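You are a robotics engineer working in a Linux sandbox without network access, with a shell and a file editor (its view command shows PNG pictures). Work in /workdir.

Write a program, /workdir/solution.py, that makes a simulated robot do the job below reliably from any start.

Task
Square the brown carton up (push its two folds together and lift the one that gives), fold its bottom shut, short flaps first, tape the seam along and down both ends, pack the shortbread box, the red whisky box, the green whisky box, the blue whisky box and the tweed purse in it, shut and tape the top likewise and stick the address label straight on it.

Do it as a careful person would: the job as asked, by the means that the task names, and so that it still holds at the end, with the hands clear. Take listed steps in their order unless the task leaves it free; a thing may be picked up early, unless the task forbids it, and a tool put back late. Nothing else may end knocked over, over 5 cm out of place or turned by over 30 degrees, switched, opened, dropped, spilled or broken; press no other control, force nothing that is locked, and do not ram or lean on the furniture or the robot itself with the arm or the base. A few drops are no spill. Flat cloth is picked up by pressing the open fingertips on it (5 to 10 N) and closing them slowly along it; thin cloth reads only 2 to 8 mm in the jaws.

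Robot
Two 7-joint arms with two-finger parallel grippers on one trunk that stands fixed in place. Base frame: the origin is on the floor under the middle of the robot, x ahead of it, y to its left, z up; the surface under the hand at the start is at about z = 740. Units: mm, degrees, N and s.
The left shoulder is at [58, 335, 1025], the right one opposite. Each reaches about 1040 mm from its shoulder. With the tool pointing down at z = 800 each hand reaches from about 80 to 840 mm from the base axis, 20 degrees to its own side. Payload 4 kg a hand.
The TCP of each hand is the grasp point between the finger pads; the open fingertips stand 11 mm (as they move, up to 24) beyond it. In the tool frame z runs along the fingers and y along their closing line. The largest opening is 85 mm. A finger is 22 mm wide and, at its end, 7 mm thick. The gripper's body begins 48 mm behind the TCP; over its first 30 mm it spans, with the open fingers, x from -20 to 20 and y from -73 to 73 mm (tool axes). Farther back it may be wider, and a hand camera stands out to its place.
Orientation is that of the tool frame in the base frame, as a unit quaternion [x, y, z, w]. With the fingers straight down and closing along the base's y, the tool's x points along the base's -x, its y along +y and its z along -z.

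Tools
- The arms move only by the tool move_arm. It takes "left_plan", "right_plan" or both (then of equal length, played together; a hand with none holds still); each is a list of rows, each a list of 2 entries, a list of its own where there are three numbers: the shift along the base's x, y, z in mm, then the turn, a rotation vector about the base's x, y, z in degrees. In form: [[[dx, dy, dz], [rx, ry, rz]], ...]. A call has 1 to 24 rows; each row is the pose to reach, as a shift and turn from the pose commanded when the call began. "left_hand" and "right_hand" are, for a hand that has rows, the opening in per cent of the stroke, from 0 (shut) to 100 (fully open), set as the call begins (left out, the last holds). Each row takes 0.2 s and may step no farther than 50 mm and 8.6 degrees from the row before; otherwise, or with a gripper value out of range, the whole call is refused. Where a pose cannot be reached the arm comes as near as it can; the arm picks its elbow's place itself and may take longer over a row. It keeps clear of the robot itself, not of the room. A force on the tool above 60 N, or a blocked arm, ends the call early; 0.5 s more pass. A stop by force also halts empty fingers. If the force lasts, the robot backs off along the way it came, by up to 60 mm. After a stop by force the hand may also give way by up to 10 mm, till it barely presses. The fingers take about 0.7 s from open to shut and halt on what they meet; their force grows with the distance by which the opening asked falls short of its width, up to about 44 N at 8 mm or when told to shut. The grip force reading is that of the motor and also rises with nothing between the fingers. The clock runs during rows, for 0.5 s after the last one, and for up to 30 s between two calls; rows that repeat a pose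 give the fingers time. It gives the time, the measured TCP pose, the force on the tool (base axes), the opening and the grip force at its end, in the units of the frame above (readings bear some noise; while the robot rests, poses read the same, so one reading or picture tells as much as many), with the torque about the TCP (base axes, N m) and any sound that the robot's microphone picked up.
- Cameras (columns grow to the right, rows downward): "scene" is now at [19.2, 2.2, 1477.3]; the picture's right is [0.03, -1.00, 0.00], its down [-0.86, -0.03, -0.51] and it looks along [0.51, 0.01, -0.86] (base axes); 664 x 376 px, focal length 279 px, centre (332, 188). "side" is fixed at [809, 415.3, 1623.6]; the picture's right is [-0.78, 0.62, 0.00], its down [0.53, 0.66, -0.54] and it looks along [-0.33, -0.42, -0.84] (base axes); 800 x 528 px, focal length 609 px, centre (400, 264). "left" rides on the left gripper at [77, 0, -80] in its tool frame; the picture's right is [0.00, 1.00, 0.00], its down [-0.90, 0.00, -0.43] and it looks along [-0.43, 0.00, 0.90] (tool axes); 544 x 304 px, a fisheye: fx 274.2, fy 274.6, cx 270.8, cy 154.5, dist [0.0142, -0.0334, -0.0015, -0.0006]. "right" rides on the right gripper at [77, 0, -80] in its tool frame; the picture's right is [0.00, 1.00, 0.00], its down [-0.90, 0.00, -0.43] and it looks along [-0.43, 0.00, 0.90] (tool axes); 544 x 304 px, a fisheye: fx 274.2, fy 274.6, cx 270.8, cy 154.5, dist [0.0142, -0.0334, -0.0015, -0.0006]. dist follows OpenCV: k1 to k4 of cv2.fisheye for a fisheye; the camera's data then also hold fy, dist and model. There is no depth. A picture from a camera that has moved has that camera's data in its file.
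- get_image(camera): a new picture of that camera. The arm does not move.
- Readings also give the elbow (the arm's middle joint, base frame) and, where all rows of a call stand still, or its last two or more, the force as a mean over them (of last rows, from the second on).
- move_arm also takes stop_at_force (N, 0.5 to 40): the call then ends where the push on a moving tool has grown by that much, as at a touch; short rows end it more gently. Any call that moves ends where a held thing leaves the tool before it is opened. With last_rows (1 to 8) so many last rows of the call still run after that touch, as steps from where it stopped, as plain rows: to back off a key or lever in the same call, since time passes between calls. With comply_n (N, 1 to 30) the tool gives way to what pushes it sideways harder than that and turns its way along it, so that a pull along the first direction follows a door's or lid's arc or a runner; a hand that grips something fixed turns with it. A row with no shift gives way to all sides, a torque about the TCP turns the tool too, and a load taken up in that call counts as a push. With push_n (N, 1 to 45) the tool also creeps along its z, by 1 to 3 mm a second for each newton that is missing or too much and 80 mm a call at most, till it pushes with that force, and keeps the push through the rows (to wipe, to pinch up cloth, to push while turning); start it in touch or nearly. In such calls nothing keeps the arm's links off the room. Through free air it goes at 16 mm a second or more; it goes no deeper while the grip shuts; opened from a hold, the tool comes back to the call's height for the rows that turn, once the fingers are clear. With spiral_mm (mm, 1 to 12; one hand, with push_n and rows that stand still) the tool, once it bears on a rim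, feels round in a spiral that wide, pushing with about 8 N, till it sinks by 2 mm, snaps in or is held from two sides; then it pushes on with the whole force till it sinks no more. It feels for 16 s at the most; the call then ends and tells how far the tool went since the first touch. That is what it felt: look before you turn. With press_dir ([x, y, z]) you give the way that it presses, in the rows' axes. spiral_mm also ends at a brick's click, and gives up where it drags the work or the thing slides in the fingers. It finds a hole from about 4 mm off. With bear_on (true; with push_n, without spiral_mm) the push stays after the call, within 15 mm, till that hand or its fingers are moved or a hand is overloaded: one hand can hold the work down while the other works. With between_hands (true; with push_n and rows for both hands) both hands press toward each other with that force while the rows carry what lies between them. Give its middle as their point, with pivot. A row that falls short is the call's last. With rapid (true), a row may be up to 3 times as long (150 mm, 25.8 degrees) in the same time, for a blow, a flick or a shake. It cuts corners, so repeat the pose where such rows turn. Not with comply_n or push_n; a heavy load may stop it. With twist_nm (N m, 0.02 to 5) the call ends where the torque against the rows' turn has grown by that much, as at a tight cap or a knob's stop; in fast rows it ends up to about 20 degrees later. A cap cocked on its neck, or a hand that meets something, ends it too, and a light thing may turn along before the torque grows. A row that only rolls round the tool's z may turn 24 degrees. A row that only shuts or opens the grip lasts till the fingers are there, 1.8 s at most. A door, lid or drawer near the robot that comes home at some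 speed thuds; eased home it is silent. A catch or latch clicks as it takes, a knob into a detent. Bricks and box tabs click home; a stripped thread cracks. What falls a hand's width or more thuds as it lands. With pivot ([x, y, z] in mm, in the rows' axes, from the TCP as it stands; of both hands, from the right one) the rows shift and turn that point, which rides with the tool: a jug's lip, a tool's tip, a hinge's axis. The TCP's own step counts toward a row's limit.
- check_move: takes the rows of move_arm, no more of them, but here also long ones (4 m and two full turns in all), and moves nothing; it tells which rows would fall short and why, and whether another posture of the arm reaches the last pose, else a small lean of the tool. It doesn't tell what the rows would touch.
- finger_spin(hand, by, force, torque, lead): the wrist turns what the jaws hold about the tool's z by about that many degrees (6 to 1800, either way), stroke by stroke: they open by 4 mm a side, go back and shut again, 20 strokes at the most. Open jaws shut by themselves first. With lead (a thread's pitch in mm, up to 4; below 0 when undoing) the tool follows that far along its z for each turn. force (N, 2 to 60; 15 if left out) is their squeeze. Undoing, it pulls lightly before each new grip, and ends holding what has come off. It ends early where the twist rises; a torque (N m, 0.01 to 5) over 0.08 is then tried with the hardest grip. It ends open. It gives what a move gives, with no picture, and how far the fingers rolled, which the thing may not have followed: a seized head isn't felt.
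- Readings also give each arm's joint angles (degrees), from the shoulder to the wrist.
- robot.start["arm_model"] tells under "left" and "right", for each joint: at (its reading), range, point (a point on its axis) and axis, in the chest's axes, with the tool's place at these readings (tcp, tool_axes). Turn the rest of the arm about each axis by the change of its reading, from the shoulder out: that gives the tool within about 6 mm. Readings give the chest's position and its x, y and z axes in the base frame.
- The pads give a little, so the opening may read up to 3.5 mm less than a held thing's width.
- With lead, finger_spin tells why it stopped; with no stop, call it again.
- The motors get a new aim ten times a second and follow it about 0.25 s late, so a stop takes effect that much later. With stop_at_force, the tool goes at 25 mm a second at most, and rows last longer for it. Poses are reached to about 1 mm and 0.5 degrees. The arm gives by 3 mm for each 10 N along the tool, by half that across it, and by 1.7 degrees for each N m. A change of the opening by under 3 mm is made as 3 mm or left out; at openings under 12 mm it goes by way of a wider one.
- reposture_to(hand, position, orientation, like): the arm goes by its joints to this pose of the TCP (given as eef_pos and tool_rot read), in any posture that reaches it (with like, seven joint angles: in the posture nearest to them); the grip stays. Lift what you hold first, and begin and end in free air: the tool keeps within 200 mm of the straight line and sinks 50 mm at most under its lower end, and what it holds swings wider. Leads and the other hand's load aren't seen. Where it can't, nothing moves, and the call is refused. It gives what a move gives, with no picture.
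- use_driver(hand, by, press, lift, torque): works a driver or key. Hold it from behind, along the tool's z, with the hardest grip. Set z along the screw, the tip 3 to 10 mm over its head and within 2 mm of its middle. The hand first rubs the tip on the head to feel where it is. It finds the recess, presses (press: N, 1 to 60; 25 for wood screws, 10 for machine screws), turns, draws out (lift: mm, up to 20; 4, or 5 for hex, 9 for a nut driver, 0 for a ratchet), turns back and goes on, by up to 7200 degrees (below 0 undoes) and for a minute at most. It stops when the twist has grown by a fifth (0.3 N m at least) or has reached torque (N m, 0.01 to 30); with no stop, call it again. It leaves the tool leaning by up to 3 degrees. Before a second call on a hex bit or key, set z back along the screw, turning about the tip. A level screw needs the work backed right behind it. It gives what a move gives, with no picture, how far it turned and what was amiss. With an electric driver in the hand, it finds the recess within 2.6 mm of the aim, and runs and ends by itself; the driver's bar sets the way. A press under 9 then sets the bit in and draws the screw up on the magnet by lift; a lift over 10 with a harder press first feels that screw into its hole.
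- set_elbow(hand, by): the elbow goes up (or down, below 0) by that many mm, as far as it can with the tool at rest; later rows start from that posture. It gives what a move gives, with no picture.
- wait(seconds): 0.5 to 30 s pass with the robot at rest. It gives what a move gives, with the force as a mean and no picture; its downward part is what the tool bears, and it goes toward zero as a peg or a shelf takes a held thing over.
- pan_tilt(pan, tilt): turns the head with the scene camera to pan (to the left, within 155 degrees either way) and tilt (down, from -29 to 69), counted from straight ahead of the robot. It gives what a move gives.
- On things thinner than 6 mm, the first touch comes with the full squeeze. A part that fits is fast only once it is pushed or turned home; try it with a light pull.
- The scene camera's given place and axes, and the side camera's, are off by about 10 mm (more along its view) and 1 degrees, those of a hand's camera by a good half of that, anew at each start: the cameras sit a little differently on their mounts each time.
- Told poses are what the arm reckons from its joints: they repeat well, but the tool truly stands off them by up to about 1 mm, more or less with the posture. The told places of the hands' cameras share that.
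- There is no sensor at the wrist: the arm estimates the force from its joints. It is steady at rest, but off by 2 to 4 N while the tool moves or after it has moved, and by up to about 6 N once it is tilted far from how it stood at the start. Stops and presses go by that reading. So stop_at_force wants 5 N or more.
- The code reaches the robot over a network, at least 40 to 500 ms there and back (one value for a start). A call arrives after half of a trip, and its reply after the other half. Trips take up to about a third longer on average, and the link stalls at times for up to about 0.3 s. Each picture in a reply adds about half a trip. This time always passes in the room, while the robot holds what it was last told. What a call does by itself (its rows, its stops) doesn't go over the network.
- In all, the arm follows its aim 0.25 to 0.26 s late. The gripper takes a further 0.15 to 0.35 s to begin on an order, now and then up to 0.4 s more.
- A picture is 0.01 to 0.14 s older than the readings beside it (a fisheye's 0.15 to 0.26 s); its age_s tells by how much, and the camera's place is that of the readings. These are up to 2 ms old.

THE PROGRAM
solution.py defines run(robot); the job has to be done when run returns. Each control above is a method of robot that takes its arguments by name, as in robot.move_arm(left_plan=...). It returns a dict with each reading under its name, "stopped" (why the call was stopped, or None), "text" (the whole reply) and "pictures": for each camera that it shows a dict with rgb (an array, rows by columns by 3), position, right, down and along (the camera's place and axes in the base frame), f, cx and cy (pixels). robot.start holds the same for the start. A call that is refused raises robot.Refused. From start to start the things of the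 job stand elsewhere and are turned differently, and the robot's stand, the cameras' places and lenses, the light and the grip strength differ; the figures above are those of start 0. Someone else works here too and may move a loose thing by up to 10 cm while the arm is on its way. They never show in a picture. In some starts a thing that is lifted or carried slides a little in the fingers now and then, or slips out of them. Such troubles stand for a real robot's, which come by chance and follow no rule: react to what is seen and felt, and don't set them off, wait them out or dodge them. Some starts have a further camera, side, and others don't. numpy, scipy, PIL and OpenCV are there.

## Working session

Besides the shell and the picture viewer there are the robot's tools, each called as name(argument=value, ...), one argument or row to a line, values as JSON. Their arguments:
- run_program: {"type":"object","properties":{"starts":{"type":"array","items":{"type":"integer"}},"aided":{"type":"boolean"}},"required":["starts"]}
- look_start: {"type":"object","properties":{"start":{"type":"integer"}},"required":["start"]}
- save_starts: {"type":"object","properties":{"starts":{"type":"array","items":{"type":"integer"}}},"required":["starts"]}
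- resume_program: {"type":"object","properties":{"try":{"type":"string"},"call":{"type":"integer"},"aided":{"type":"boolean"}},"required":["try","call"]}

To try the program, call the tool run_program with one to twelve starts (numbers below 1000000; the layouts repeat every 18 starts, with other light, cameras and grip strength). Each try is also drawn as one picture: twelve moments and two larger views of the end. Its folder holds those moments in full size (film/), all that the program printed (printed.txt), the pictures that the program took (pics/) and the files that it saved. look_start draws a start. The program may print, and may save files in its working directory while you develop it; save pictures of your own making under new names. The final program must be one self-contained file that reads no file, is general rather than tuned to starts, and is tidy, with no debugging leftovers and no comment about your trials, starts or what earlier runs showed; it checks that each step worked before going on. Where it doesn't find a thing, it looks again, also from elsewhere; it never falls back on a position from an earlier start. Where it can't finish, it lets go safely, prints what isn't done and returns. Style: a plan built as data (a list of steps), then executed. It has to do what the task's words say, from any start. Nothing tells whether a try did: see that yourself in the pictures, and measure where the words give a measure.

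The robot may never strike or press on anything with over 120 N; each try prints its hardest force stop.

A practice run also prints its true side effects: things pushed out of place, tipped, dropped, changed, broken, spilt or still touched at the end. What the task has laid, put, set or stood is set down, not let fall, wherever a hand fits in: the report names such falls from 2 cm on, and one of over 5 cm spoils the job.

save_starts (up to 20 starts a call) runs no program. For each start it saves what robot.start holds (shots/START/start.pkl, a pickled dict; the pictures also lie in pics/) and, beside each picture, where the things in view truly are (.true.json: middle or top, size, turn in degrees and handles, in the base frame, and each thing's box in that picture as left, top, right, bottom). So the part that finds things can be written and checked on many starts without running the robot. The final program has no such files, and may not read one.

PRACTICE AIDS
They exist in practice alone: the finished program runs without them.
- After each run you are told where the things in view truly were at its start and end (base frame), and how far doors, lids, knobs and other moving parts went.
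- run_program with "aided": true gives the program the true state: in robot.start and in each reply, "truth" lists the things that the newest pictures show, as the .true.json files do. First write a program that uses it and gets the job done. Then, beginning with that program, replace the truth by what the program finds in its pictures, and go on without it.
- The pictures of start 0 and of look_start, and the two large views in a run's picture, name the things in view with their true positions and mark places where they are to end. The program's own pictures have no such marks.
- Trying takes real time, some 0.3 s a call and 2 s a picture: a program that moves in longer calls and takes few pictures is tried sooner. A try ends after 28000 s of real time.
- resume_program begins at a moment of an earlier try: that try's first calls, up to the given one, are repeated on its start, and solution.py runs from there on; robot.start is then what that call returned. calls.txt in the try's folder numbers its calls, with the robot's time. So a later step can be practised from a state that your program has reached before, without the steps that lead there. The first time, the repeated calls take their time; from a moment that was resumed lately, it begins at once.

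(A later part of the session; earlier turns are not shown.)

View /workdir/v/a.png

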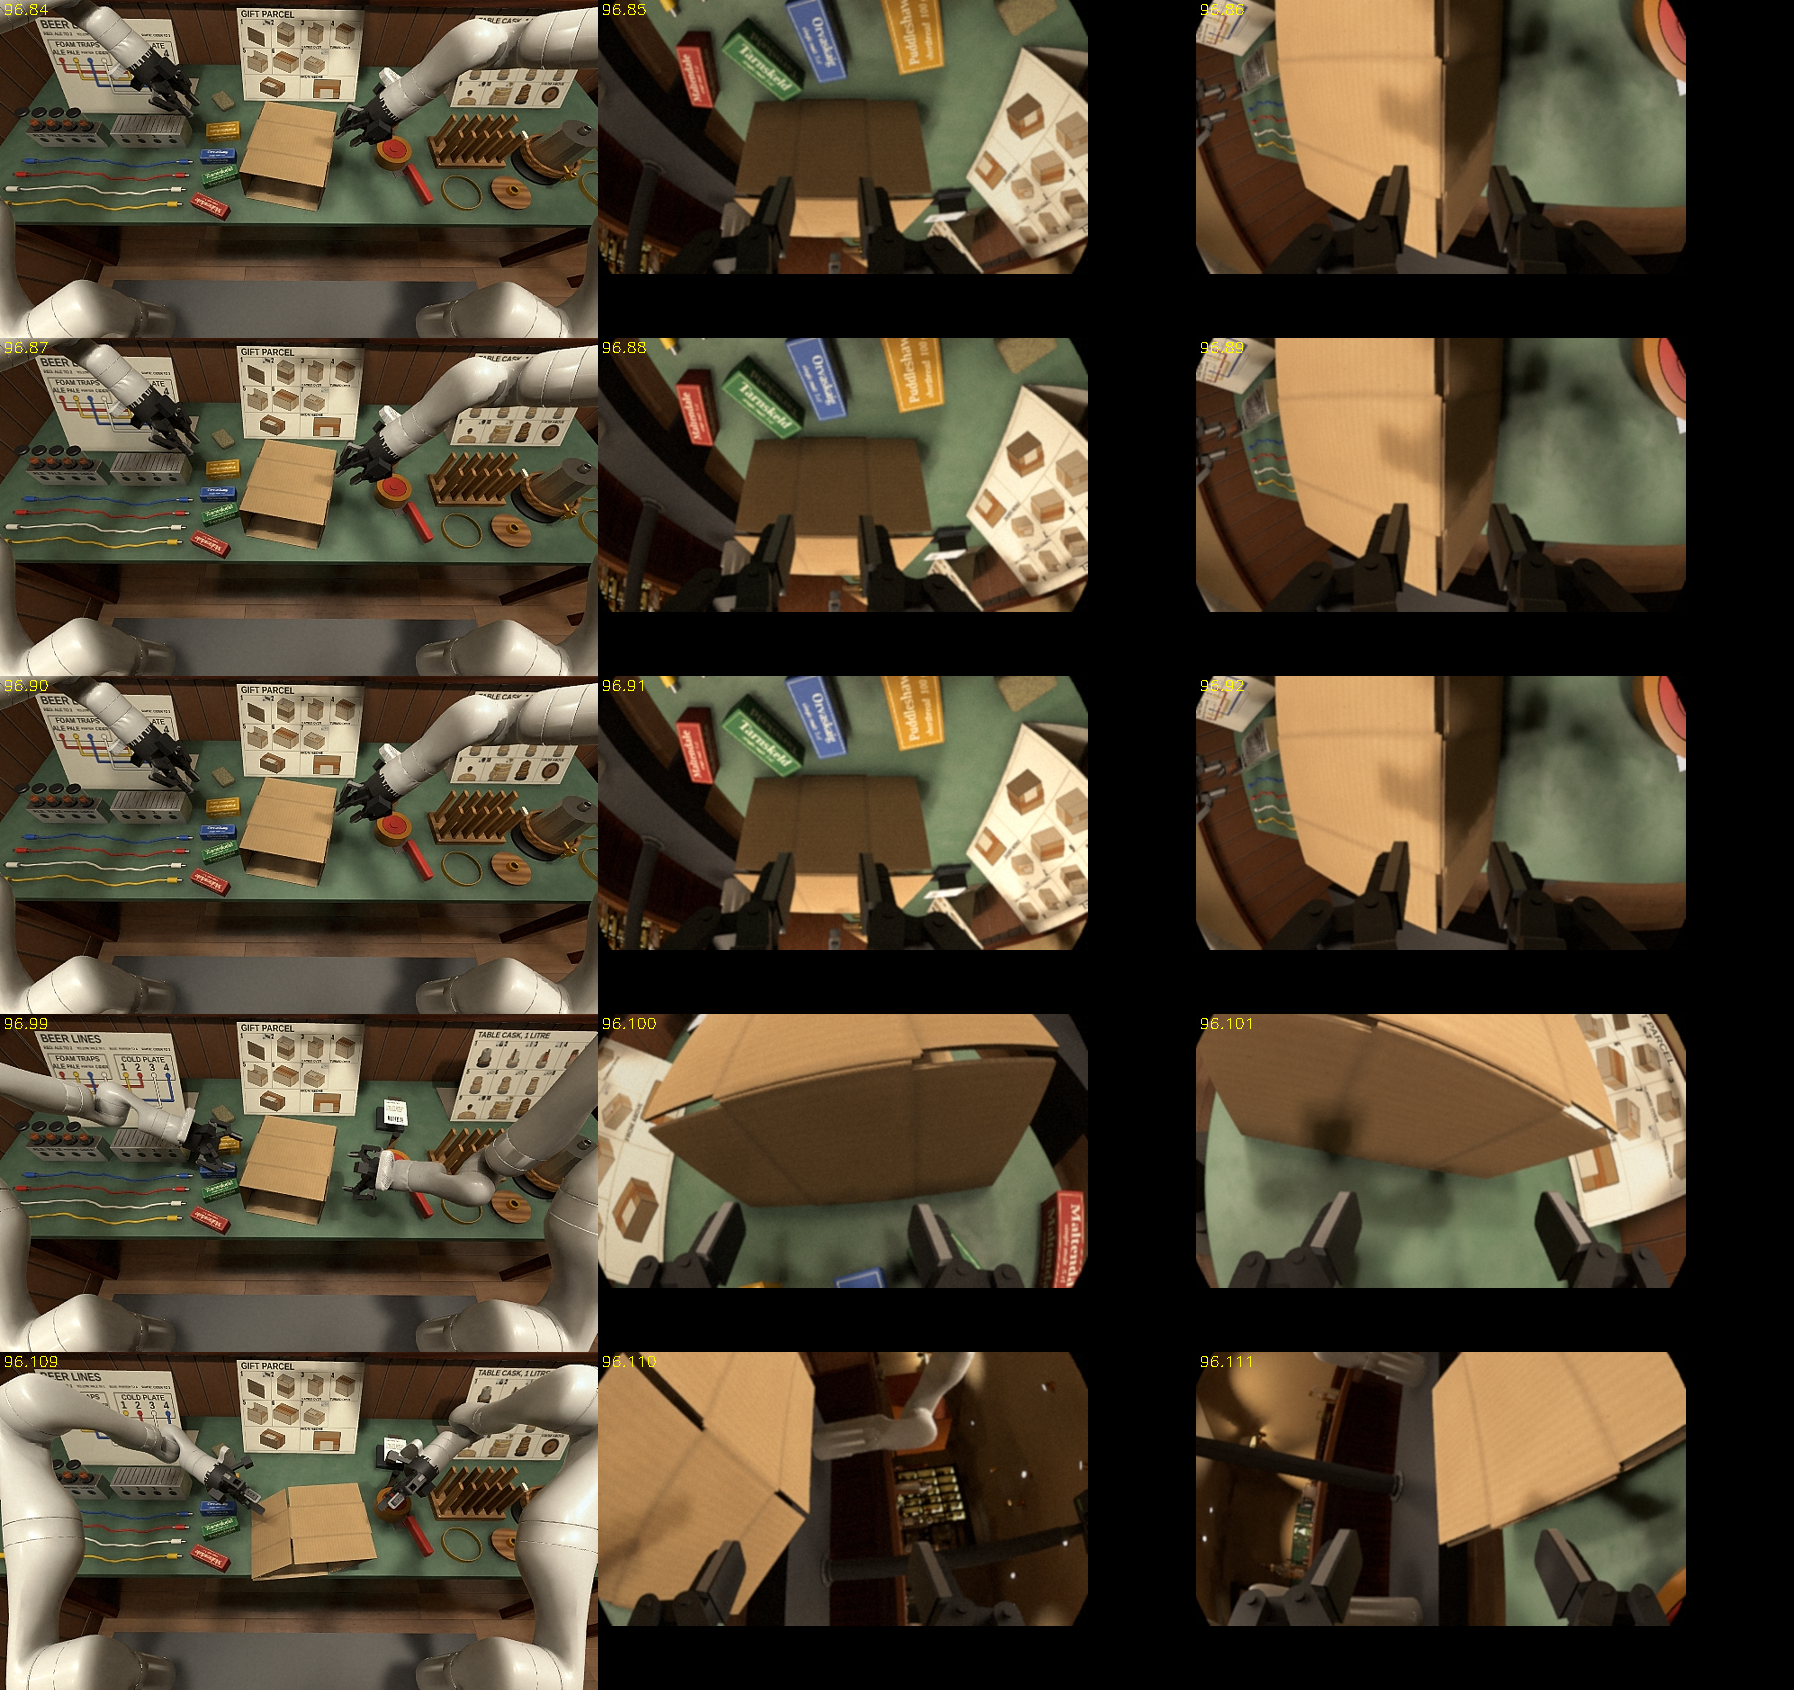

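```bash
cd /workdir; cat runs/079_start109/printed.txt | cut -c1-150; awk '{printf "%s:%s:%s ", $1,int($2),substr($4,1,3)}' runs/079_start109/calls.txt | cut -c2000-5500; sed -n 855,904p src/c_job.py
```

```text
stand it upright: the left hand fell short
spread the long top flaps: stopped (right hand): the force on the tool passed its limit at 63 N (the readings are from after the stop); the commanded 
spread the long top flaps: stopped (right hand): the force on the tool passed its limit at 78 N (the readings are from after the stop); the commanded 
spread the long top flaps: stopped (right hand): the force on the tool passed its limit at 75 N (the readings are from after the stop); the commanded 
spread the long top flaps: stopped (right hand): the force on the tool passed its limit at 70 N (the readings are from after the stop); the commanded 
spread the long top flaps: stopped (right hand): the force on the tool passed its limit at 76 N (the readings are from after the stop); the commanded 
spread the long top flaps: stopped (right hand): the force on the tool passed its limit at 73 N (the readings are from after the stop); the commanded 
spread the long top flaps: stopped (right hand): the force on the tool passed its limit at 66 N (the readings are from after the stop); the commanded 
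Not done: spread the long top flaps; pack the shortbread box; pack the red whisky box; pack the green whisky box; pack the blue whisky box; pack the t
 181:353:get 182:353:get 183:354:get 184:357:mov 185:361:rep 186:367:rep 187:370:rep 188:376:rep 189:377:get 190:377:get 191:377:get 192:381:mov 193:390:wai 194:392:mov 195:392:get 196:392:get 197:392:get 198:393:get 199:393:get 200:393:get 201:393:get 202:394:get 203:394:get 204:396:mov 205:399:rep 206:403:rep 207:409:rep 208:409:get 209:409:get 210:409:get 211:411:mov 212:413:mov 213:418:mov 214:420:mov 215:421:get 216:421:get 217:421:get 218:423:rep 219:425:rep 220:425:get 221:425:get 222:425:get 223:428:mov 224:431:rep 225:435:rep 226:438:rep 227:438:get 228:438:get 229:438:get 230:441:mov 231:443:mov 232:443:get 233:443:get 234:443:get 235:444:get 236:444:get 237:444:get 238:447:mov 239:449:mov 240:450:mov 241:451:mov 242:457:mov 243:461:mov 244:463:mov 245:468:mov 246:470:mov 247:471:mov 248:473:mov 249:475:mov 250:481:mov 251:482:mov 252:487:mov 253:491:mov 254:495:mov 255:496:mov 256:497:mov 257:500:mov 258:504:mov 259:507:mov 260:511:mov 261:513:mov 262:516:rep 263:521:mov 264:523:mov 265:524:mov 266:526:mov 267:527:mov 268:528:get 269:528:get 270:528:get 271:528:get 272:528:get 273:528:get 274:531:mov 275:531:get 276:532:get 277:532:get 278:535:rep 279:538:rep 280:542:rep 281:552:rep 282:552:get 283:552:get 284:552:get 285:553:get 286:555:mov 287:559:rep 288:564:rep 289:567:rep 290:570:rep 291:577:rep 292:580:rep 293:585:rep 294:585:get 295:585:get 296:585:get 297:586:mov 298:588:mov 299:589:mov 300:593:mov 301:595:mov 302:596:mov 303:597:mov 304:598:get 305:598:get 306:598:get 307:600:mov 308:604:rep 309:606:rep 310:609:rep 311:613:rep 312:613:get 313:613:get 314:613:get 315:615:mov 316:616:mov 317:618:mov 318:622:mov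 319:623:mov 320:629:mov 321:630:mov 322:631:mov 323:634:mov 324:637:mov 325:637:get 326:637:get 327:637:get 328:642:rep 329:647:rep 330:648:pan 331:649:get 332:650:pan 333:650:get 334:650:get 335:650:get 336:653:pan 337:653:get 338:654:pan 339:654:get 340:654:get 341:654:get 342:658:rep 343:658:get 344:664:mov 345:666:rep 346:671:rep 347:673:rep 348:677:rep 349:677:get 350:677:get 351:677:get 352:679:mov 353:680:mov 354:682:mov 355:686:mov 356:688:mov 357:689:mov 358:689:mov 359:690:mov 360:691:get 361:691:get 362:691:get 363:695:mov 364:701:rep 365:703:rep 366:707:rep 367:711:rep 368:713:rep 369:714:mov 370:715:mov 371:715:get 372:715:get 373:715:get 374:720:rep 375:723:rep 376:725:pan 377:725:get 378:726:pan 379:726:get 380:726:get 381:726:get 382:730:mov 383:734:rep 384:737:rep 385:738:mov 386:739:mov 387:739:get 388:740:get 389:740:get 390:744:rep 391:748:rep 392:749:pan 393:749:get 394:751:pan 395:751:get 396:751:get 397:751:get 398:754:mov 399:759:rep 400:762:rep 401:763:mov 402:764:mov 403:764:get 404:764:get 405:765:get 406:769:rep 407:773:rep 408:774:pan 409:774:get 410:776:pan 411:776:get 412:776:get 413:776:get 414:779:mov 415:784:rep 416:788:rep 417:789:mov 418:790:mov 419:790:get 420:790:get 421:790:get 422:795:rep 423:799:rep 424:801:pan 425:801:get 426:802:pan 427:802:get 428:802:get 429:803:get 430:806:mov 431:810:rep 432:814:rep 433:815:mov 434:816:mov 435:816:get 436:816:get 437:817:get 438:822:rep 439:826:rep 440:827:pan 441:827:get 442:829:pan 443:829:get 444:829:get 445:829:get 446:832:mov 447:837:rep 448:841:rep 449:842:mov 450:843:mov 451:843:get 452:843:get 453:843:get 454:848:rep 455:852:rep 456:854:pan 457:854:get 458:855:pan 459:855:get 460:855:get 461:855:get 462:858:mov 463:863:rep 464:867:rep 465:869:mov 466:869:mov 467:870:mov 468:871:mov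 469:876:rep 470:880:rep 
TAPING = [(Job.keep_taping_room,), (Job.take_gun,), (Job.tape_ready,), (Job.hold_seam,), (Job.tape,),
          (Job.put_gun_away,), (Job.check_tape,)]

PLAN = [  # steps, each with its actions; a step that goes wrong is begun again
    ("find the things", (Job.survey,)),
    ("square the carton up", (Job.lay_flat,), (Job.square_up,), (Job.check_square,)),
    ("turn its bottom up", (Job.roll_over, 90, (20, 27, 35, 45), (-45, -30, -15, -5))),
    ("fold the short bottom flaps", (Job.bend, False, (0, 100), 1), (Job.check_flaps, 50, 0)),
    ("crease them", (Job.bend, False, (0, 152), 20), (Job.check_flaps, 89, 0, 0.15)),
    ("turn the bottom seam lengthwise", (Job.place_for_tape, (65, 80), 20)),
    ("fold the long bottom flaps", (Job.bend, True, (0, 91), 8), (Job.check_flaps, *FOLDED)),
    ("tape the bottom", *TAPING),
    ("lay the carton on its side", (Job.roll_over, -90, (20, 27, 35), (-75, -60, -45))),
    ("stand it upright", (Job.roll_over, -90, (20, 27, 35, 42), (-85, -75, -60), 8)),
    ("spread the long top flaps", (Job.bend, True, (0, -60), 4), (Job.check_flaps, 0, -33)),
    *[(f"pack the {name}", (Job.take_thing, name), (Job.put_thing, name)) for name in GOODS],
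    ("fold the top shut", (Job.shut_top,), (Job.check_flaps, *FOLDED)),
    ("turn the top seam lengthwise", (Job.place_for_tape, (50, 65), 10)),
    ("tape the top", (Job.leave_label_free,), *TAPING),
    ("turn the parcel for the label", (Job.place_for_label,)),
    ("stick the label on", (Job.take_label,), (Job.stick_label,)),
    ("put the gun back", (Job.put_gun_back,)),
    ("check the label", (Job.check_label,)),
]


def carry_out(job, step, actions, tries=7):
    job.setbacks = 0
    for _ in range(tries):
        try:
            for action, *arguments in actions:
                action(job, *arguments)
            return True
        except Moved as news:
            print(f"{step}: {news}")
        except (Trouble, job.robot.Refused) as trouble:
            print(f"{step}: {trouble}")
            job.setbacks += 1
            job.back_off()
    return False


def run(robot):
    job = Job(robot)
    for k, (step, *actions) in enumerate(PLAN):
        if not carry_out(job, step, actions):
            carry_out(job, "let go", [(Job.let_go,)], 2)
            print("Not done:", "; ".join(step for step, *_ in PLAN[k:]))
            return
    print("The parcel is packed, taped and labelled.")
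```

View /workdir/runs/079_start109/film.png

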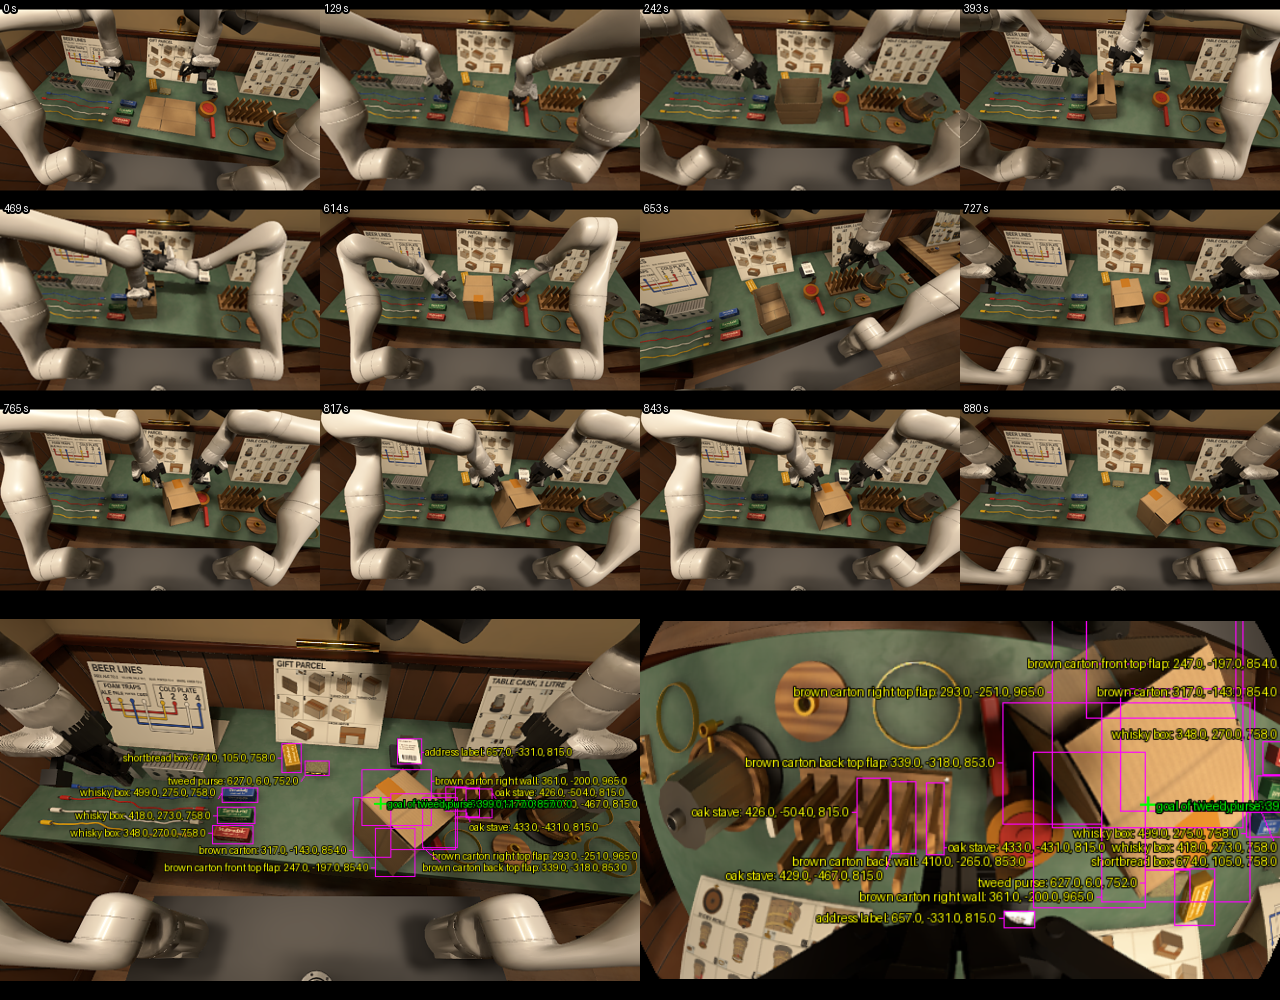

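```bash
cd /workdir; cat src/b_vision.py
```

```text
# ---------------------------------------------------------------- finding the things

class Senses(Arms):
    """Knows where the things are, from the pictures."""

    def __init__(self, robot):
        super().__init__(robot)
        self.mounts = {c: np.eye(4) for c in CAMERAS}  # how each camera sits off its told place
        self.gains = {c: np.ones(3) for c in CAMERAS}
        self.room = flat_pose(200, 0, 0)  # the middle of the table's front edge; till it is seen, as near as may be
        self.flat = self.carton = self.gun = self.label = self.in_hand = None
        self.gun_home = self.gun_spot = None  # where the gun lay at first, and where it is to be put down
        self.gun_fell = False
        self.label_spot = None  # where the label has been stuck on
        self.things = {}
        self.flaps = np.zeros((2, 2))  # of the bottom and the top, the angles of the short and the long flaps
        self.corner = 90
        self.missed = False  # whether the last look with the hands poised found nothing

    def view(self, camera, loaded=True):
        balls = []
        for h in HANDS:
            extra = [vec(*[(0, side * (self.width(h) / 2 + out), z, radius) for side in (1, -1)
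                           for out, z, radius in ((5, 10, 19), (8, -12, 21), (22, -36, 25))])] + self.load[h] * loaded
            arm = np.c_[arm_balls(h, self.joints(h), extra)]
            balls += [arm[22:]] if h == camera else [arm[:10], arm[12:]]
        picture = self.robot.get_image(camera=camera)["pictures"][camera]
        return View(camera, picture, np.vstack(balls), self.mounts[camera], self.gains[camera])

    def look(self, loaded=True):
        return [self.view(camera, loaded) for camera in CAMERAS]

    def look_round(self, *pans):
        views = []
        for pan in (*pans, 0):
            self.robot.pan_tilt(pan=pan, tilt=58)
            views.append(self.view("scene"))
        return views

    def look_from(self, target, *choices):
        """A view down on a target, by the hand and from the height, direction and slant that suit the arms best."""
        def paths(hand, height, yaw, slant=0.4):
            ahead = turn(Z, yaw * SIDE[hand]) @ X
            return {hand: [viewpoint(target + (Z - slant * ahead) * height, target, -ahead)]}

        (hand, path), = paths(*self.easiest(paths, *choices)).items()
        self.park(HANDS[hand == "left"])
        self.travel(hand, *path)
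        return self.view(hand)

    def upper_flaps(self):
        """The angles of the short and the long flaps at the end that is up."""
        return self.flaps[int(self.carton[2, 2] > 0)]

    def top(self):
        """The middle of the upper face as it is with the flaps shut; x runs along the seam."""
        return flat_pose(*self.carton[:2, 3], wrap(yaw_of(self.carton), 180), self.carton[2, 3] + HALF[2] + CARD)

    def carton_at(self, place, skew=0, *bends):
        flaps = self.flaps[:, [1, 0, 1, 0]]
        flaps[int(place[2, 2] > 0), :len(bends)] += bends
        return carton_shape(place, flaps, self.corner + skew)

    def others(self, name):
        """The blocks of everything that may hide this thing."""
        shapes = {n: box_shape(n, place) for n, place in self.things.items()}
        if self.carton is not None:
            shapes["carton"] = self.carton_at(self.carton)
        if self.gun is not None and self.in_hand is None:
            shapes["tape gun"] = {None: gun_blocks(self.gun)}
        if self.label is not None:
            shapes["label"] = label_shape(self.label)
        return [b for n, shape in shapes.items() if n != name for b in blocks_of(shape)]

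    def locate(self, name, views, shape_at, guesses, spread=(), step=12):
        """The best fit of a shape from any of the guesses: its place and further parameters, or None."""
        best, least = None, 0.55
        for guess in guesses:
            if least > 0.8 and norm((guess - best[0])[:3, 3]) + norm(difference(guess, best[0])[1]) < 15:
                break
            values, share, doubt = fit(views, lambda v: shape_at(moved(guess, v), *v[3:]), (20, 20, 10, *spread),
                                       self.others(name), step=step)
            self.note(name, moved(guess, values), values, share, doubt)
            if share > least and doubt[:3].max() < 5:
                best, least = (moved(guess, values), values[3:]), share + 0.05
        return best

    def note(self, *args):
        pass

    def anywhere(self, views, shape_at, rest, period=360, count=4):
        """Likely places of a thing that rests like this on the free part of the table."""
        return search(views, shape_at, self.room @ pose(280 * X) @ rest, (288, 480), range(0, period, 12), 12, count)

    def find(self, name, shape_at, old, within, spread=(), rests=()):
        """Looks for a thing near its old place, and then from elsewhere and everywhere.

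        With within, the hands are poised for it and stay so; the thing may then have moved by that much."""
        views = self.look()
        for attempt in range(4):
            guesses = [old] + search(views, shape_at, old, (120, 120), range(-48, 49, 12), count=4)
            if attempt > 1 or rests:
                for rest in rests or [pose(Z * (old[2, 3] - TABLE), old[:3, :3])]:
                    guesses += self.anywhere([views[attempt > 0], views[-1]], shape_at, rest)
            found = self.locate(name, views, shape_at, guesses, spread)
            if within:
                self.missed = not found and not self.missed
                found = found or (old, np.zeros(len(spread)))
                if self.missed or sum(norm(d) for d in difference(old, found[0])) > within:
                    old[:] = found[0]
                    raise Moved(f"the {name} has moved")
            if found:
                return found
            free = [h for h in HANDS if not self.load[h]]
            self.park(*free)
            views = self.look_round(20 * (-1) ** attempt) + [self.view(h) for h in HANDS]
            if attempt:
                views.append(self.look_from(old[:3, 3], free, (260 + 40 * attempt, 190), (0, -45, 45), (0.4, 1)))
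        raise Unseen(f"the {name} is not to be seen")

    def find_flat(self, within=None):
        self.flat = self.find("flat carton", flat_shape, self.flat, within)[0]

    def find_gun(self, within=None):
        try:
            self.gun = self.find("tape gun", gun_shape, self.gun, within, rests=GUN_RESTS * self.gun_fell)[0]
        except Unseen:
            gun, lean = self.find("tape gun", lambda *v: gun_shape(propped(*v)), self.gun, None, (8, 8), GUN_LEANS)
            self.gun = propped(gun, *lean)
        self.gun_fell = False

    def find_label(self, within=None):
        self.label = self.find("label", label_shape, self.label, within)[0]

    def find_thing(self, name, within=None):
        self.things[name] = self.find(name, lambda place: box_shape(name, place), self.things[name], within)[0]

    def find_carton(self, within=None):
        self.carton, values = self.find("carton", self.carton_at, self.carton, within, (2, 10, 10, 10, 10))
        self.corner += values[0]

    def find_held_gun(self):
        def grip(v):
            return pose((v[1], 0, v[2])) @ self.in_hand @ pose(rot=turn(Y, v[0]))

        views, tool, fits = self.look(loaded=False), self.tool("right"), []
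        for guess in vec(*[(0, -slide, 0) for slide in range(0, 90, 21)], (-12, -6, 0), (-25, -10, 0), (-45, -15, 0)):
            values, share, doubt = fit(views, lambda v: gun_shape(tool @ inv(grip(guess + v))), (8, 5, 2),
                                       self.others("tape gun"), step=6)
            self.note("held gun", tool @ inv(grip(guess + values)), guess + values, share, doubt)
            fits.append((share - 0.04 * guess.any(), grip(guess + values)))
            if share > 0.7:
                break
        self.in_hand = max(fits, key=lambda f: f[0])[1]
        self.load["right"] = [gun_balls(self.in_hand)]

    def find_held_label(self):
        def grip(v):
            return pose((-48, 22, 0)) @ inv(moved(pose((-48, 22, 0)), v)) @ self.label_grip

        def shape_of(v):
            return label_shape(self.tool("right") @ inv(grip(v)) @ pose(rot=turn(X, v[3])), 26 + v[4])

        values, share, _ = fit(self.look(loaded=False)[:2], shape_of, (4, 4, 8, 4, 8), [], step=6)
        print("held label", values, round(100 * share))
        if share < 0.45:
            self.load["right"] = []
            raise Trouble("the label is not in the hand")
        self.label_grip = grip(values)

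    def balance(self, views):
        """Evens out the cameras' colours, by the green of the table."""
        points = vec(*product(range(390, 700, 12), range(-700, 700, 12), [TABLE]))
        for camera in CAMERAS:
            rgb = np.concatenate([v.sample(v.rgb, points) for v in views if v.name == camera])
            green = (rgb[:, 1] - rgb[:, 0]) / (rgb.sum(1) + 30)
            gain = TABLE_COLOUR / np.median(rgb[green > np.percentile(green, 70)], 0)
            self.gains[camera] *= gain
            for view in views:
                view.rgb *= np.float32(gain if view.name == camera else 1)

    def first_sight(self, name, views, shape_at, height, period, spread=()):
        for pan in (0, 20, -20):
            views = self.look_round(pan) + views if pan else views
            guesses = self.anywhere(views[:1], shape_at, pose(Z * height), period, 7)
            found = self.locate(name, views, shape_at, guesses, spread)
            if found:
                return found[0]
        raise Unseen(f"the {name} is not to be seen")

    def calibrate(self, views):
        """Finds how the cameras sit on their mounts, from views of the flat carton."""
        def shape_of(v):
            for camera, change in zip(CAMERAS, v[3:].reshape(3, 6)):
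                self.mounts[camera][:] = pose(change[:3], Rotation.from_rotvec(np.radians(change[3:])).as_matrix())
            return flat_shape(moved(self.flat, v))

        spread = [30, 30, 5] + [8, 8, 14, 0.8, 0.8, 0.8] + [4, 4, 8, 0.4, 0.4, 0.4] * 2
        values, share, doubt = fit(views, shape_of, spread, [], (40, 20, 8, 3, 3))
        shape_of(values)
        self.flat = moved(self.flat, values)
        self.note("flat carton", self.flat, values, share, doubt)
        if share < 0.7:
            raise Moved("the cameras disagree about the flat carton")

    def find_room(self, views):
        """Finds the table: its front by the edge, and its place along that by where the green lies."""
        def refined(room, *reaches):
            return moved(room, fit(views, lambda v: table_shape(moved(room, v)), (50, 15, 5), [], reaches, 30)[0])

        def green(room):
            strip = at(room, list(product(range(20, 251, 15), range(-1100, 1025, 10), [0])))
            return sum((v.sample(v.likeness("table"), strip) - 0.12).sum() for v in views)

        rough, = search(views, table_shape, flat_pose(300, 0, 0), (200, 0), range(-21, 22, 3), 20, 1)
        front = refined(rough, 150, 60, 25)
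        self.room = refined(max((front @ pose(Y * aside) for aside in range(-400, 401, 10)), key=green), 25, 10)

    def views_of_flat(self):
        ways = ([320], [0]), ([200], [90]), ([280], (180, 165, -165), (0.4, 0.2))
        return [self.look_from(at(self.flat, X * SHORT / 2), [h], *way) for h in HANDS for way in ways]

    def survey(self):
        self.park(*HANDS)
        views = self.look_round(25, -25)[::-1] + [self.view(h) for h in HANDS]
        self.balance(views)
        self.find_room(views)
        flat = self.first_sight("flat carton", views[:1], lambda place, nearer=0: flat_shape(place @ pose(Z * nearer)),
                                0, 360, (25,))  # the camera's own height is not yet known well

        def slots(frame):
            across = (-115, -100, -85, -70, 70, 85, 100, 115)
            lines = [at(frame, [(s, t, 11) for t in across]) for s in range(28, 53, 3)]
            light = [views[0].read(views[0].rgb, views[0].project(line)[None]).mean() for line in lines]
            return min(light[2:-2]) / (light[0] + light[-1])

        self.flat = min(flat, flat @ pose(SHORT * X, turn(Z, 180)), key=slots)
        views += self.views_of_flat()
        self.park(*HANDS)
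        self.calibrate(views)
        self.find_room(views)
        views = self.look_round(15, -15)[::-1] + [self.view(h) for h in HANDS]
        self.gun = self.first_sight("tape gun", views, gun_shape, 29, 360)
        self.gun_home = self.gun_spot = self.gun.copy()
        label = self.first_sight("label", views, label_shape, 75, 180)
        self.label = moved(label, (0, 0, 180 * (label[:3, 0] @ self.room[:3, 0] < 0)))
        for name, size in GOODS.items():
            self.things[name] = self.first_sight(name, views, lambda place: box_shape(name, place), size[2] / 2, 180)

    def check_square(self):
        standing, self.carton = self.carton, None
        if not self.locate("carton", self.look(), self.carton_at, [standing, standing @ pose(25 * X)], (5,)):
            self.park(*HANDS)
            if self.locate("flat carton", self.look(), flat_shape, [self.flat]):
                raise Trouble("the carton has not opened")
        self.carton = standing
        self.find_carton()
        if abs(self.corner - 90) > 18:
            raise Trouble("the carton does not stand square")

    def check_flaps(self, short, long, allowance=0.05):
        """Makes sure that the upper flaps now stand at these angles rather than as before."""
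        views, flaps, shares = self.look(), self.upper_flaps(), []
        before = flaps.copy()
        for flaps[:] in (before, (short, long)):
            shares.append(fit(views, lambda v: self.carton_at(moved(self.carton, v), *v[3:]),
                              (20, 20, 10, 2, 5, 5, 5, 5), self.others("carton"))[1])
        print("flaps", np.round(100 * vec(*shares)))
        if shares[1] < shares[0] - allowance:
            flaps[:] = before
            raise Trouble("the flaps have not stayed as they were bent")

    def tape_shown(self, views, along, height):
        """By how much the carton is more orange on the seam's line than beside it; nan if no view shows it."""
        walls, excess = blocks_of(self.carton_at(self.carton)), [np.nan]
        patches = [at(self.top(), list(product([along], np.r_[asides, -asides], height + vec(-3, 0, 3))))
                   for asides in (vec(6, 10, 14), vec(34, 39, 44))]
        for view in views:
            tones = [view.sample(view.rgb, patch, walls) for patch in patches]
            if min(map(len, tones)) > 5:
                red, green, blue = vec(*[np.median(patch, 0) for patch in tones]).T
                orange, light = 100 * (red - blue), red + green + blue + 40
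                excess.append(orange[0] / light.min() - orange[1] / light[1])  # the tape's gloss is not counted
        return np.fmax.reduce(excess)

    def check_tape(self):
        self.check_flaps(90, 90)
        self.find_carton()
        self.grip(left=85, right=85)
        far_end = at(self.top(), (135, 0, -20))
        views = self.look() + [self.look_from(far_end, HANDS, [165], (180, 150, -150), (0.45, 0.3))]
        marks = [*product([-116], (-42, -30, -18)), *product(range(-96, 97, 16), [5])]
        in_light = vec(*[self.tape_shown(views, *mark) for mark in marks])
        in_shade = vec(*[self.tape_shown(views, 116, height) for height in (-16, -24, -32)])
        print("tape", np.round(in_light), in_shade)
        if (in_light < 3.5).any() or in_shade.mean() < 1.6:
            raise Trouble("the tape does not cover the seam and both ends")

    def shows_colour(self, colour, points):
        """The share of these points at which the cameras see a colour."""
        walls = blocks_of(self.carton_at(self.carton))
        share = np.r_[0, *[v.sample(v.likeness(colour), points, walls) for v in self.look()]].mean()
        print(colour, round(100 * share))
        return share

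    def check_label(self):
        self.label = self.label_spot
        self.park(*HANDS)
        self.find_carton()
        self.find_label()
        on_top = inv(self.top()) @ self.label
        print("label", on_top[:3, 3], wrap(yaw_of(on_top), 180))
        if abs(wrap(yaw_of(on_top), 180)) > 4:
            raise Trouble("the label is not straight")
```

```bash
cd /workdir; sed -n 225,462p src/a_core.py
```

```text
def arm_balls(hand, q, load=()):
    """Balls that cover the links (the first ten), the hand and what it holds."""
    tcp, rot, elbow, wrist, _ = forward(hand, q)
    links = [SHOULDER[hand] + (elbow - SHOULDER[hand]) * f for f in (0.35, 0.55, 0.75, 1)]
    links += [elbow + (wrist - elbow) * f for f in (0.22, 0.42, 0.62, 0.8, 1)] + [wrist + 55 * rot[..., 2]]
    carried = np.vstack([HAND_BALLS, *load])
    held = tcp[..., None, :] + carried[:, :3] @ np.swapaxes(rot, -1, -2)
    radii = np.r_[55, 55, 58, 68, 52, 48, 48, 50, 60, 48, carried[:, 3]]
    return np.concatenate([np.stack(links, -2), held], -2), radii


def block(frame, low, high):
    """An obstacle: the space between two corners given in a frame."""
    low, high = vec(*low), vec(*high)
    return inv(frame @ pose((low + high) / 2)), (high - low) / 2


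def distance_to(blocks, points):
    least = np.full(points.shape[:-1], 1e3)
    for into, half in blocks:
        d = np.abs(at(into, points)) - half
        least = np.minimum(least, norm(np.maximum(d, 0)) + np.minimum(d.max(-1), 0))
    return least


OWN_BODY = [block(pose(), (-60, -45, 700), (45, 45, 1420)), block(pose(), (-70, -100, 1420), (70, 100, 1560)),
            block(pose(), (-200, -420, 600), (140, 420, 745))]
OUT_OF_BOUNDS = [block(pose(), (150, -1200, 600), (1200, 1200, TABLE + 40)),
                 block(pose(), (800, -1200, 1250), (1200, 1200, 2000)),
                 block(pose(), (-900, -1200, 1650), (1200, 1200, 2400))]


# ---------------------------------------------------------------- moving the arms

class Arms:
    """Moves the arms to absolute poses, in postures that keep clear of the obstacles."""

    def __init__(self, robot):
        self.robot, self.state = robot, robot.start
        self.aim = {h: self.tool(h) for h in HANDS}
        self.load = {h: [] for h in HANDS}  # balls that cover what a hand holds
        self.setbacks = 0  # how often the present step has gone wrong
        self.random = np.random.default_rng(0)

    def tool(self, hand):
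        return pose(self.state[hand + "_eef_pos"], Rotation.from_quat(self.state[hand + "_tool_rot"]).as_matrix())

    def joints(self, hand):
        return vec(*self.state[hand + "_joint angles"])

    def force(self, hand):
        return vec(*self.state[hand + "_ft_force"])

    def width(self, hand):
        return self.state[hand + "_grip_width"]

    def wait(self, seconds):
        self.state = self.robot.wait(seconds=seconds)

    def grip(self, **widths):
        self.move(**{h: self.aim[h] for h in widths}, **{h + "_width": w for h, w in widths.items()}, hold=3)

    def move(self, left=None, right=None, left_width=None, right_width=None, step=40, degrees=7, hold=0,
             may_stop=False, **options):
        """Runs through the given poses. Returns why it stopped, which is trouble unless may_stop."""
        goals = {h: g if isinstance(g, list) else [g] for h, g in zip(HANDS, (left, right)) if g is not None}
        rows = subdivide([[self.aim[h], *g] for h, g in goals.items()], step, degrees)
        rows = {h: r + r[-1:] * hold for h, r in zip(goals, rows)}
        grips = {h + "_hand": float(np.clip(w / 0.85, 0, 100))
                 for h, w in zip(HANDS, (left_width, right_width)) if w is not None}
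        stopped = None
        while not stopped and all(rows.values()):
            plans = {h + "_plan": [[v.tolist() for v in difference(self.aim[h], row)] for row in r[:24]]
                     for h, r in rows.items()}
            self.state = self.robot.move_arm(**plans, **grips, **options)
            stopped, done, grips = self.state["stopped"], 24, {}
            self.report()
            for h, r in rows.items():
                self.aim[h] = r[:24][-1]
                off = norm(self.aim[h][:3, 3] - self.tool(h)[:3, 3])
                if off > 15 and not stopped and "push_n" not in options:
                    stopped = f"the {h} hand fell short"
                if stopped or "push_n" in options or (off > 2 and norm(self.force(h)) < 5):
                    self.aim[h] = self.tool(h)
            if stopped and "left the tool" in stopped and not any(self.load[h] for h in rows):
                stopped, done = None, max(1, int(re.search(r"row (\d+)", self.state["text"]).group(1)) - 1)
                done = min(done, len(next(iter(rows.values()))))
                rest = subdivide([[self.aim[h], *r[done:]] for h, r in rows.items()], 49, 8.4)
                rows, done = dict(zip(rows, rest)), 0
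            rows = {h: r[done:] for h, r in rows.items()}
        if stopped and not may_stop:
            raise Trouble(stopped)
        return stopped

    def report(self):
        pass

    def gaps(self, hand, q, links_only=False, other_arm=True):
        """For the arm in these postures, the gap between each of its balls and anything else."""
        centres, radii = arm_balls(hand, q, self.load[hand])
        other = HANDS[hand == "left"]
        blocks = OWN_BODY + [block(pose(SHOULDER[other]), (-45, -45, -290), (45, 45, 45))] + self.obstacles()
        if links_only:
            centres, radii = centres[..., :10, :], radii[:10]
        else:
            blocks += OUT_OF_BOUNDS
        gaps = distance_to(blocks, centres)
        own_base = [block(pose(SHOULDER[hand]), (-45, -45, -290), (45, 45, 45))]
        gaps[..., 6:] = np.minimum(gaps[..., 6:], distance_to(own_base, centres[..., 6:, :]))
        if other_arm:
            theirs, their_radii = arm_balls(other, self.joints(other), self.load[other])
            squares = (centres ** 2).sum(-1)[..., None] - 2 * centres @ theirs.T + (theirs ** 2).sum(-1)
            gaps = np.minimum(gaps, (np.sqrt(np.abs(squares)) - their_radii).min(-1))
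        return gaps - radii

    def clearance(self, *arguments, **options):
        return self.gaps(*arguments, **options).min(-1)

    def rate(self, hand, path, push=None, lane=()):
        """Postures to begin a path in, the best first, and their costs; under 100 is sound.

        At the path's end the arm is to be strong along push, and to leave the blocks of lane free."""
        q = postures(hand, path[0])
        if not len(q):
            return q, np.array([1e4])
        track, miss = follow(hand, q, subdivide([path], 45, 9)[0])
        _, rot, elbow, _, joint_axes = forward(hand, track)
        outward = SIDE[hand] * elbow[..., 1]
        cost = 0.25 * np.maximum(0, 24 - joint_margin(track).min(0)) ** 2 + 10 * np.maximum(0, miss - 1)
        cost += 0.08 * np.maximum(0, 35 - self.clearance(hand, track, True, False).min(0)) ** 2
        cost += 0.1 * np.maximum(0, 330 - outward).max(0) + 0.02 * np.maximum(0, outward - 450).max(0)
        cost += 0.05 * np.maximum(0, 1150 - elbow[..., 2]).max(0) + 0.1 * np.maximum(0, -elbow[..., 0]).max(0)
        cost += 0.5 * np.maximum(0, np.abs(np.diff(track, axis=0)).max((0, 2), initial=0) - 12)
        if lane:
            centres, radii = arm_balls(hand, track[-1])
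            cost += 0.05 * np.maximum(0, 50 - (distance_to(lane, centres) - radii)[:, :10].min(1)) ** 2
        if push is not None:
            lever = np.abs(np.cross(joint_axes[-1, :, 4:6], (HAND + 24) * rot[-1, :, None, :, 2]) @ push).max(-1)
            cost += 3 * np.maximum(0, 50 - 9000 / lever)
        order = np.argsort(cost + (0.6 if self.load[hand] else 0.15) * np.abs(q - self.joints(hand)).max(1))
        return q[order], cost[order]

    def route(self, hand, goal):
        """Postures that lead to the goal by straight joint moves which keep clear, or None."""
        ends = np.array([self.joints(hand), goal])
        end_gaps = self.gaps(hand, ends)
        end_gaps = np.minimum(end_gaps, np.maximum(6, end_gaps.min(1, keepdims=True)))

        def free(a, b):
            q = np.linspace(a, b, int(np.abs(a - b).max() / 6) + 4)[1:-1]
            away = np.abs(q[..., None, :] - ends).max(-1, keepdims=True)
            return (self.gaps(hand, q) >= np.minimum(22, (end_gaps - 4 + 0.6 * away).min(-2))).all((0, -1))

        if free(ends[0], ends[1]):
            return [goal]
        ready = vec(-10, 10, -10 * SIDE[hand], 105, 0, 62, 0)
        trees = [[[q]] for q in ends]
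        for spread in (8, 12, 20, 20, 30, 30, 40, 40, 50, 50) * 2:
            seeds = [np.array([branch[-1] for branch in tree]) for tree in trees]
            a, b = (s[self.random.integers(len(s), size=150)] for s in seeds)
            via = a + (b - a) * self.random.uniform(-0.2, 1.2, (150, 1)).clip(0, 1)
            via += (ready - via) * self.random.random((150, 1)) ** 2 * (1, 1, 1, 1, 1, 1, 0)
            via = np.clip(via + self.random.normal(0, spread, via.shape), LOW + 10, HIGH - 10)
            via = via[self.clearance(hand, via) > 25]
            if not len(via):
                continue
            nearest = [norm(via[:, None] - s).argmin(1) for s in seeds]
            linked = [free(s[n], via) for s, n in zip(seeds, nearest)]
            ways = [trees[0][nearest[0][i]] + [via[i]] + trees[1][nearest[1][i]][::-1]
                    for i in np.flatnonzero(linked[0] & linked[1])]
            if ways:
                way = min(ways, key=lambda w: norm(np.diff(w, axis=0)).sum())
                for i in range(len(way) - 2, 0, -1):
                    if free(way[i - 1], way[i + 1]):
                        del way[i]
                return way[1:]
            for tree, near, ok in zip(trees, nearest, linked):
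                tree += [tree[near[i]] + [via[i]] for i in np.flatnonzero(ok)]
        return None

    def reposture(self, hand, q, goal=None, splits=2):
        """A straight joint move, cut into pieces along which the tool stays near a straight line."""
        start = self.joints(hand)
        tcp = forward(hand, np.linspace(start, q, 15))[0]
        bow = norm(tcp - np.linspace(tcp[0], tcp[-1], 15)).max()
        if bow < 150 and tcp[:, 2].min() > min(tcp[0, 2], tcp[-1, 2]) - 30:
            end = tool_at(hand, q) if goal is None else goal
            try:
                self.state = self.robot.reposture_to(hand=hand, position=end[:3, 3].tolist(), like=q.tolist(),
                                                     orientation=Rotation.from_matrix(end[:3, :3]).as_quat().tolist())
            except self.robot.Refused:
                splits -= 1
            else:
                self.report()
                self.aim[hand] = self.tool(hand)
                if self.state["stopped"]:
                    raise Trouble(self.state["stopped"])
                return goal is not None or norm(forward(hand, self.joints(hand))[2] - forward(hand, q)[2]) < 50
        return splits >= 0 and self.reposture(hand, start + 0.45 * (q - start), None, splits) \
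            and self.reposture(hand, q, goal, splits)

    def travel(self, hand, *path, then=(), **needs):
        """Goes to the first pose of a path, in a posture from which the rest of it can be followed."""
        q, cost = self.rate(hand, list(path), **needs)
        if len(then) and len(q):
            cost = cost + 0.8 * np.abs(q - then).max(1)
            q, cost = q[np.argsort(cost)], np.sort(cost)
        for goal in list(q[cost < min(cost[0] + 40, 500)][:3]) * 2 if len(q) else ():
            legs = self.route(hand, goal)
            if legs and all(self.reposture(hand, via) for via in legs[:-1]) and self.reposture(hand, goal, path[0]):
                return
        raise Trouble(f"the {hand} arm finds no way")

    def can_follow(self, hand, path):
        track, miss = follow(hand, self.joints(hand), subdivide([[self.aim[hand], *path]], 45, 9)[0])
        return miss < 3 and joint_margin(track).min() > 0

    def reach(self, hand, *path):
        """Like travel, but straight if the arm can follow the whole path from its present posture."""
        if self.can_follow(hand, path) and not self.setbacks:
            self.move(**{hand: path[0]}, step=30)
        else:
            self.travel(hand, *path)

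    def travel_both(self, paths):
        q = self.rate("left", paths["left"])[0][:1]
        if (self.clearance("left", q) < np.minimum(10, self.clearance("left", q, other_arm=False))).any():
            self.park("right")
        for h in HANDS:
            self.travel(h, *paths[h])

    def park(self, *hands):
        for h in hands:
            rest = pose((330, SIDE[h] * 400, 1080), axes(-Z, -X))
            if norm(self.tool(h)[:3, 3] - rest[:3, 3]) > 20:
                self.travel(h, rest)
```

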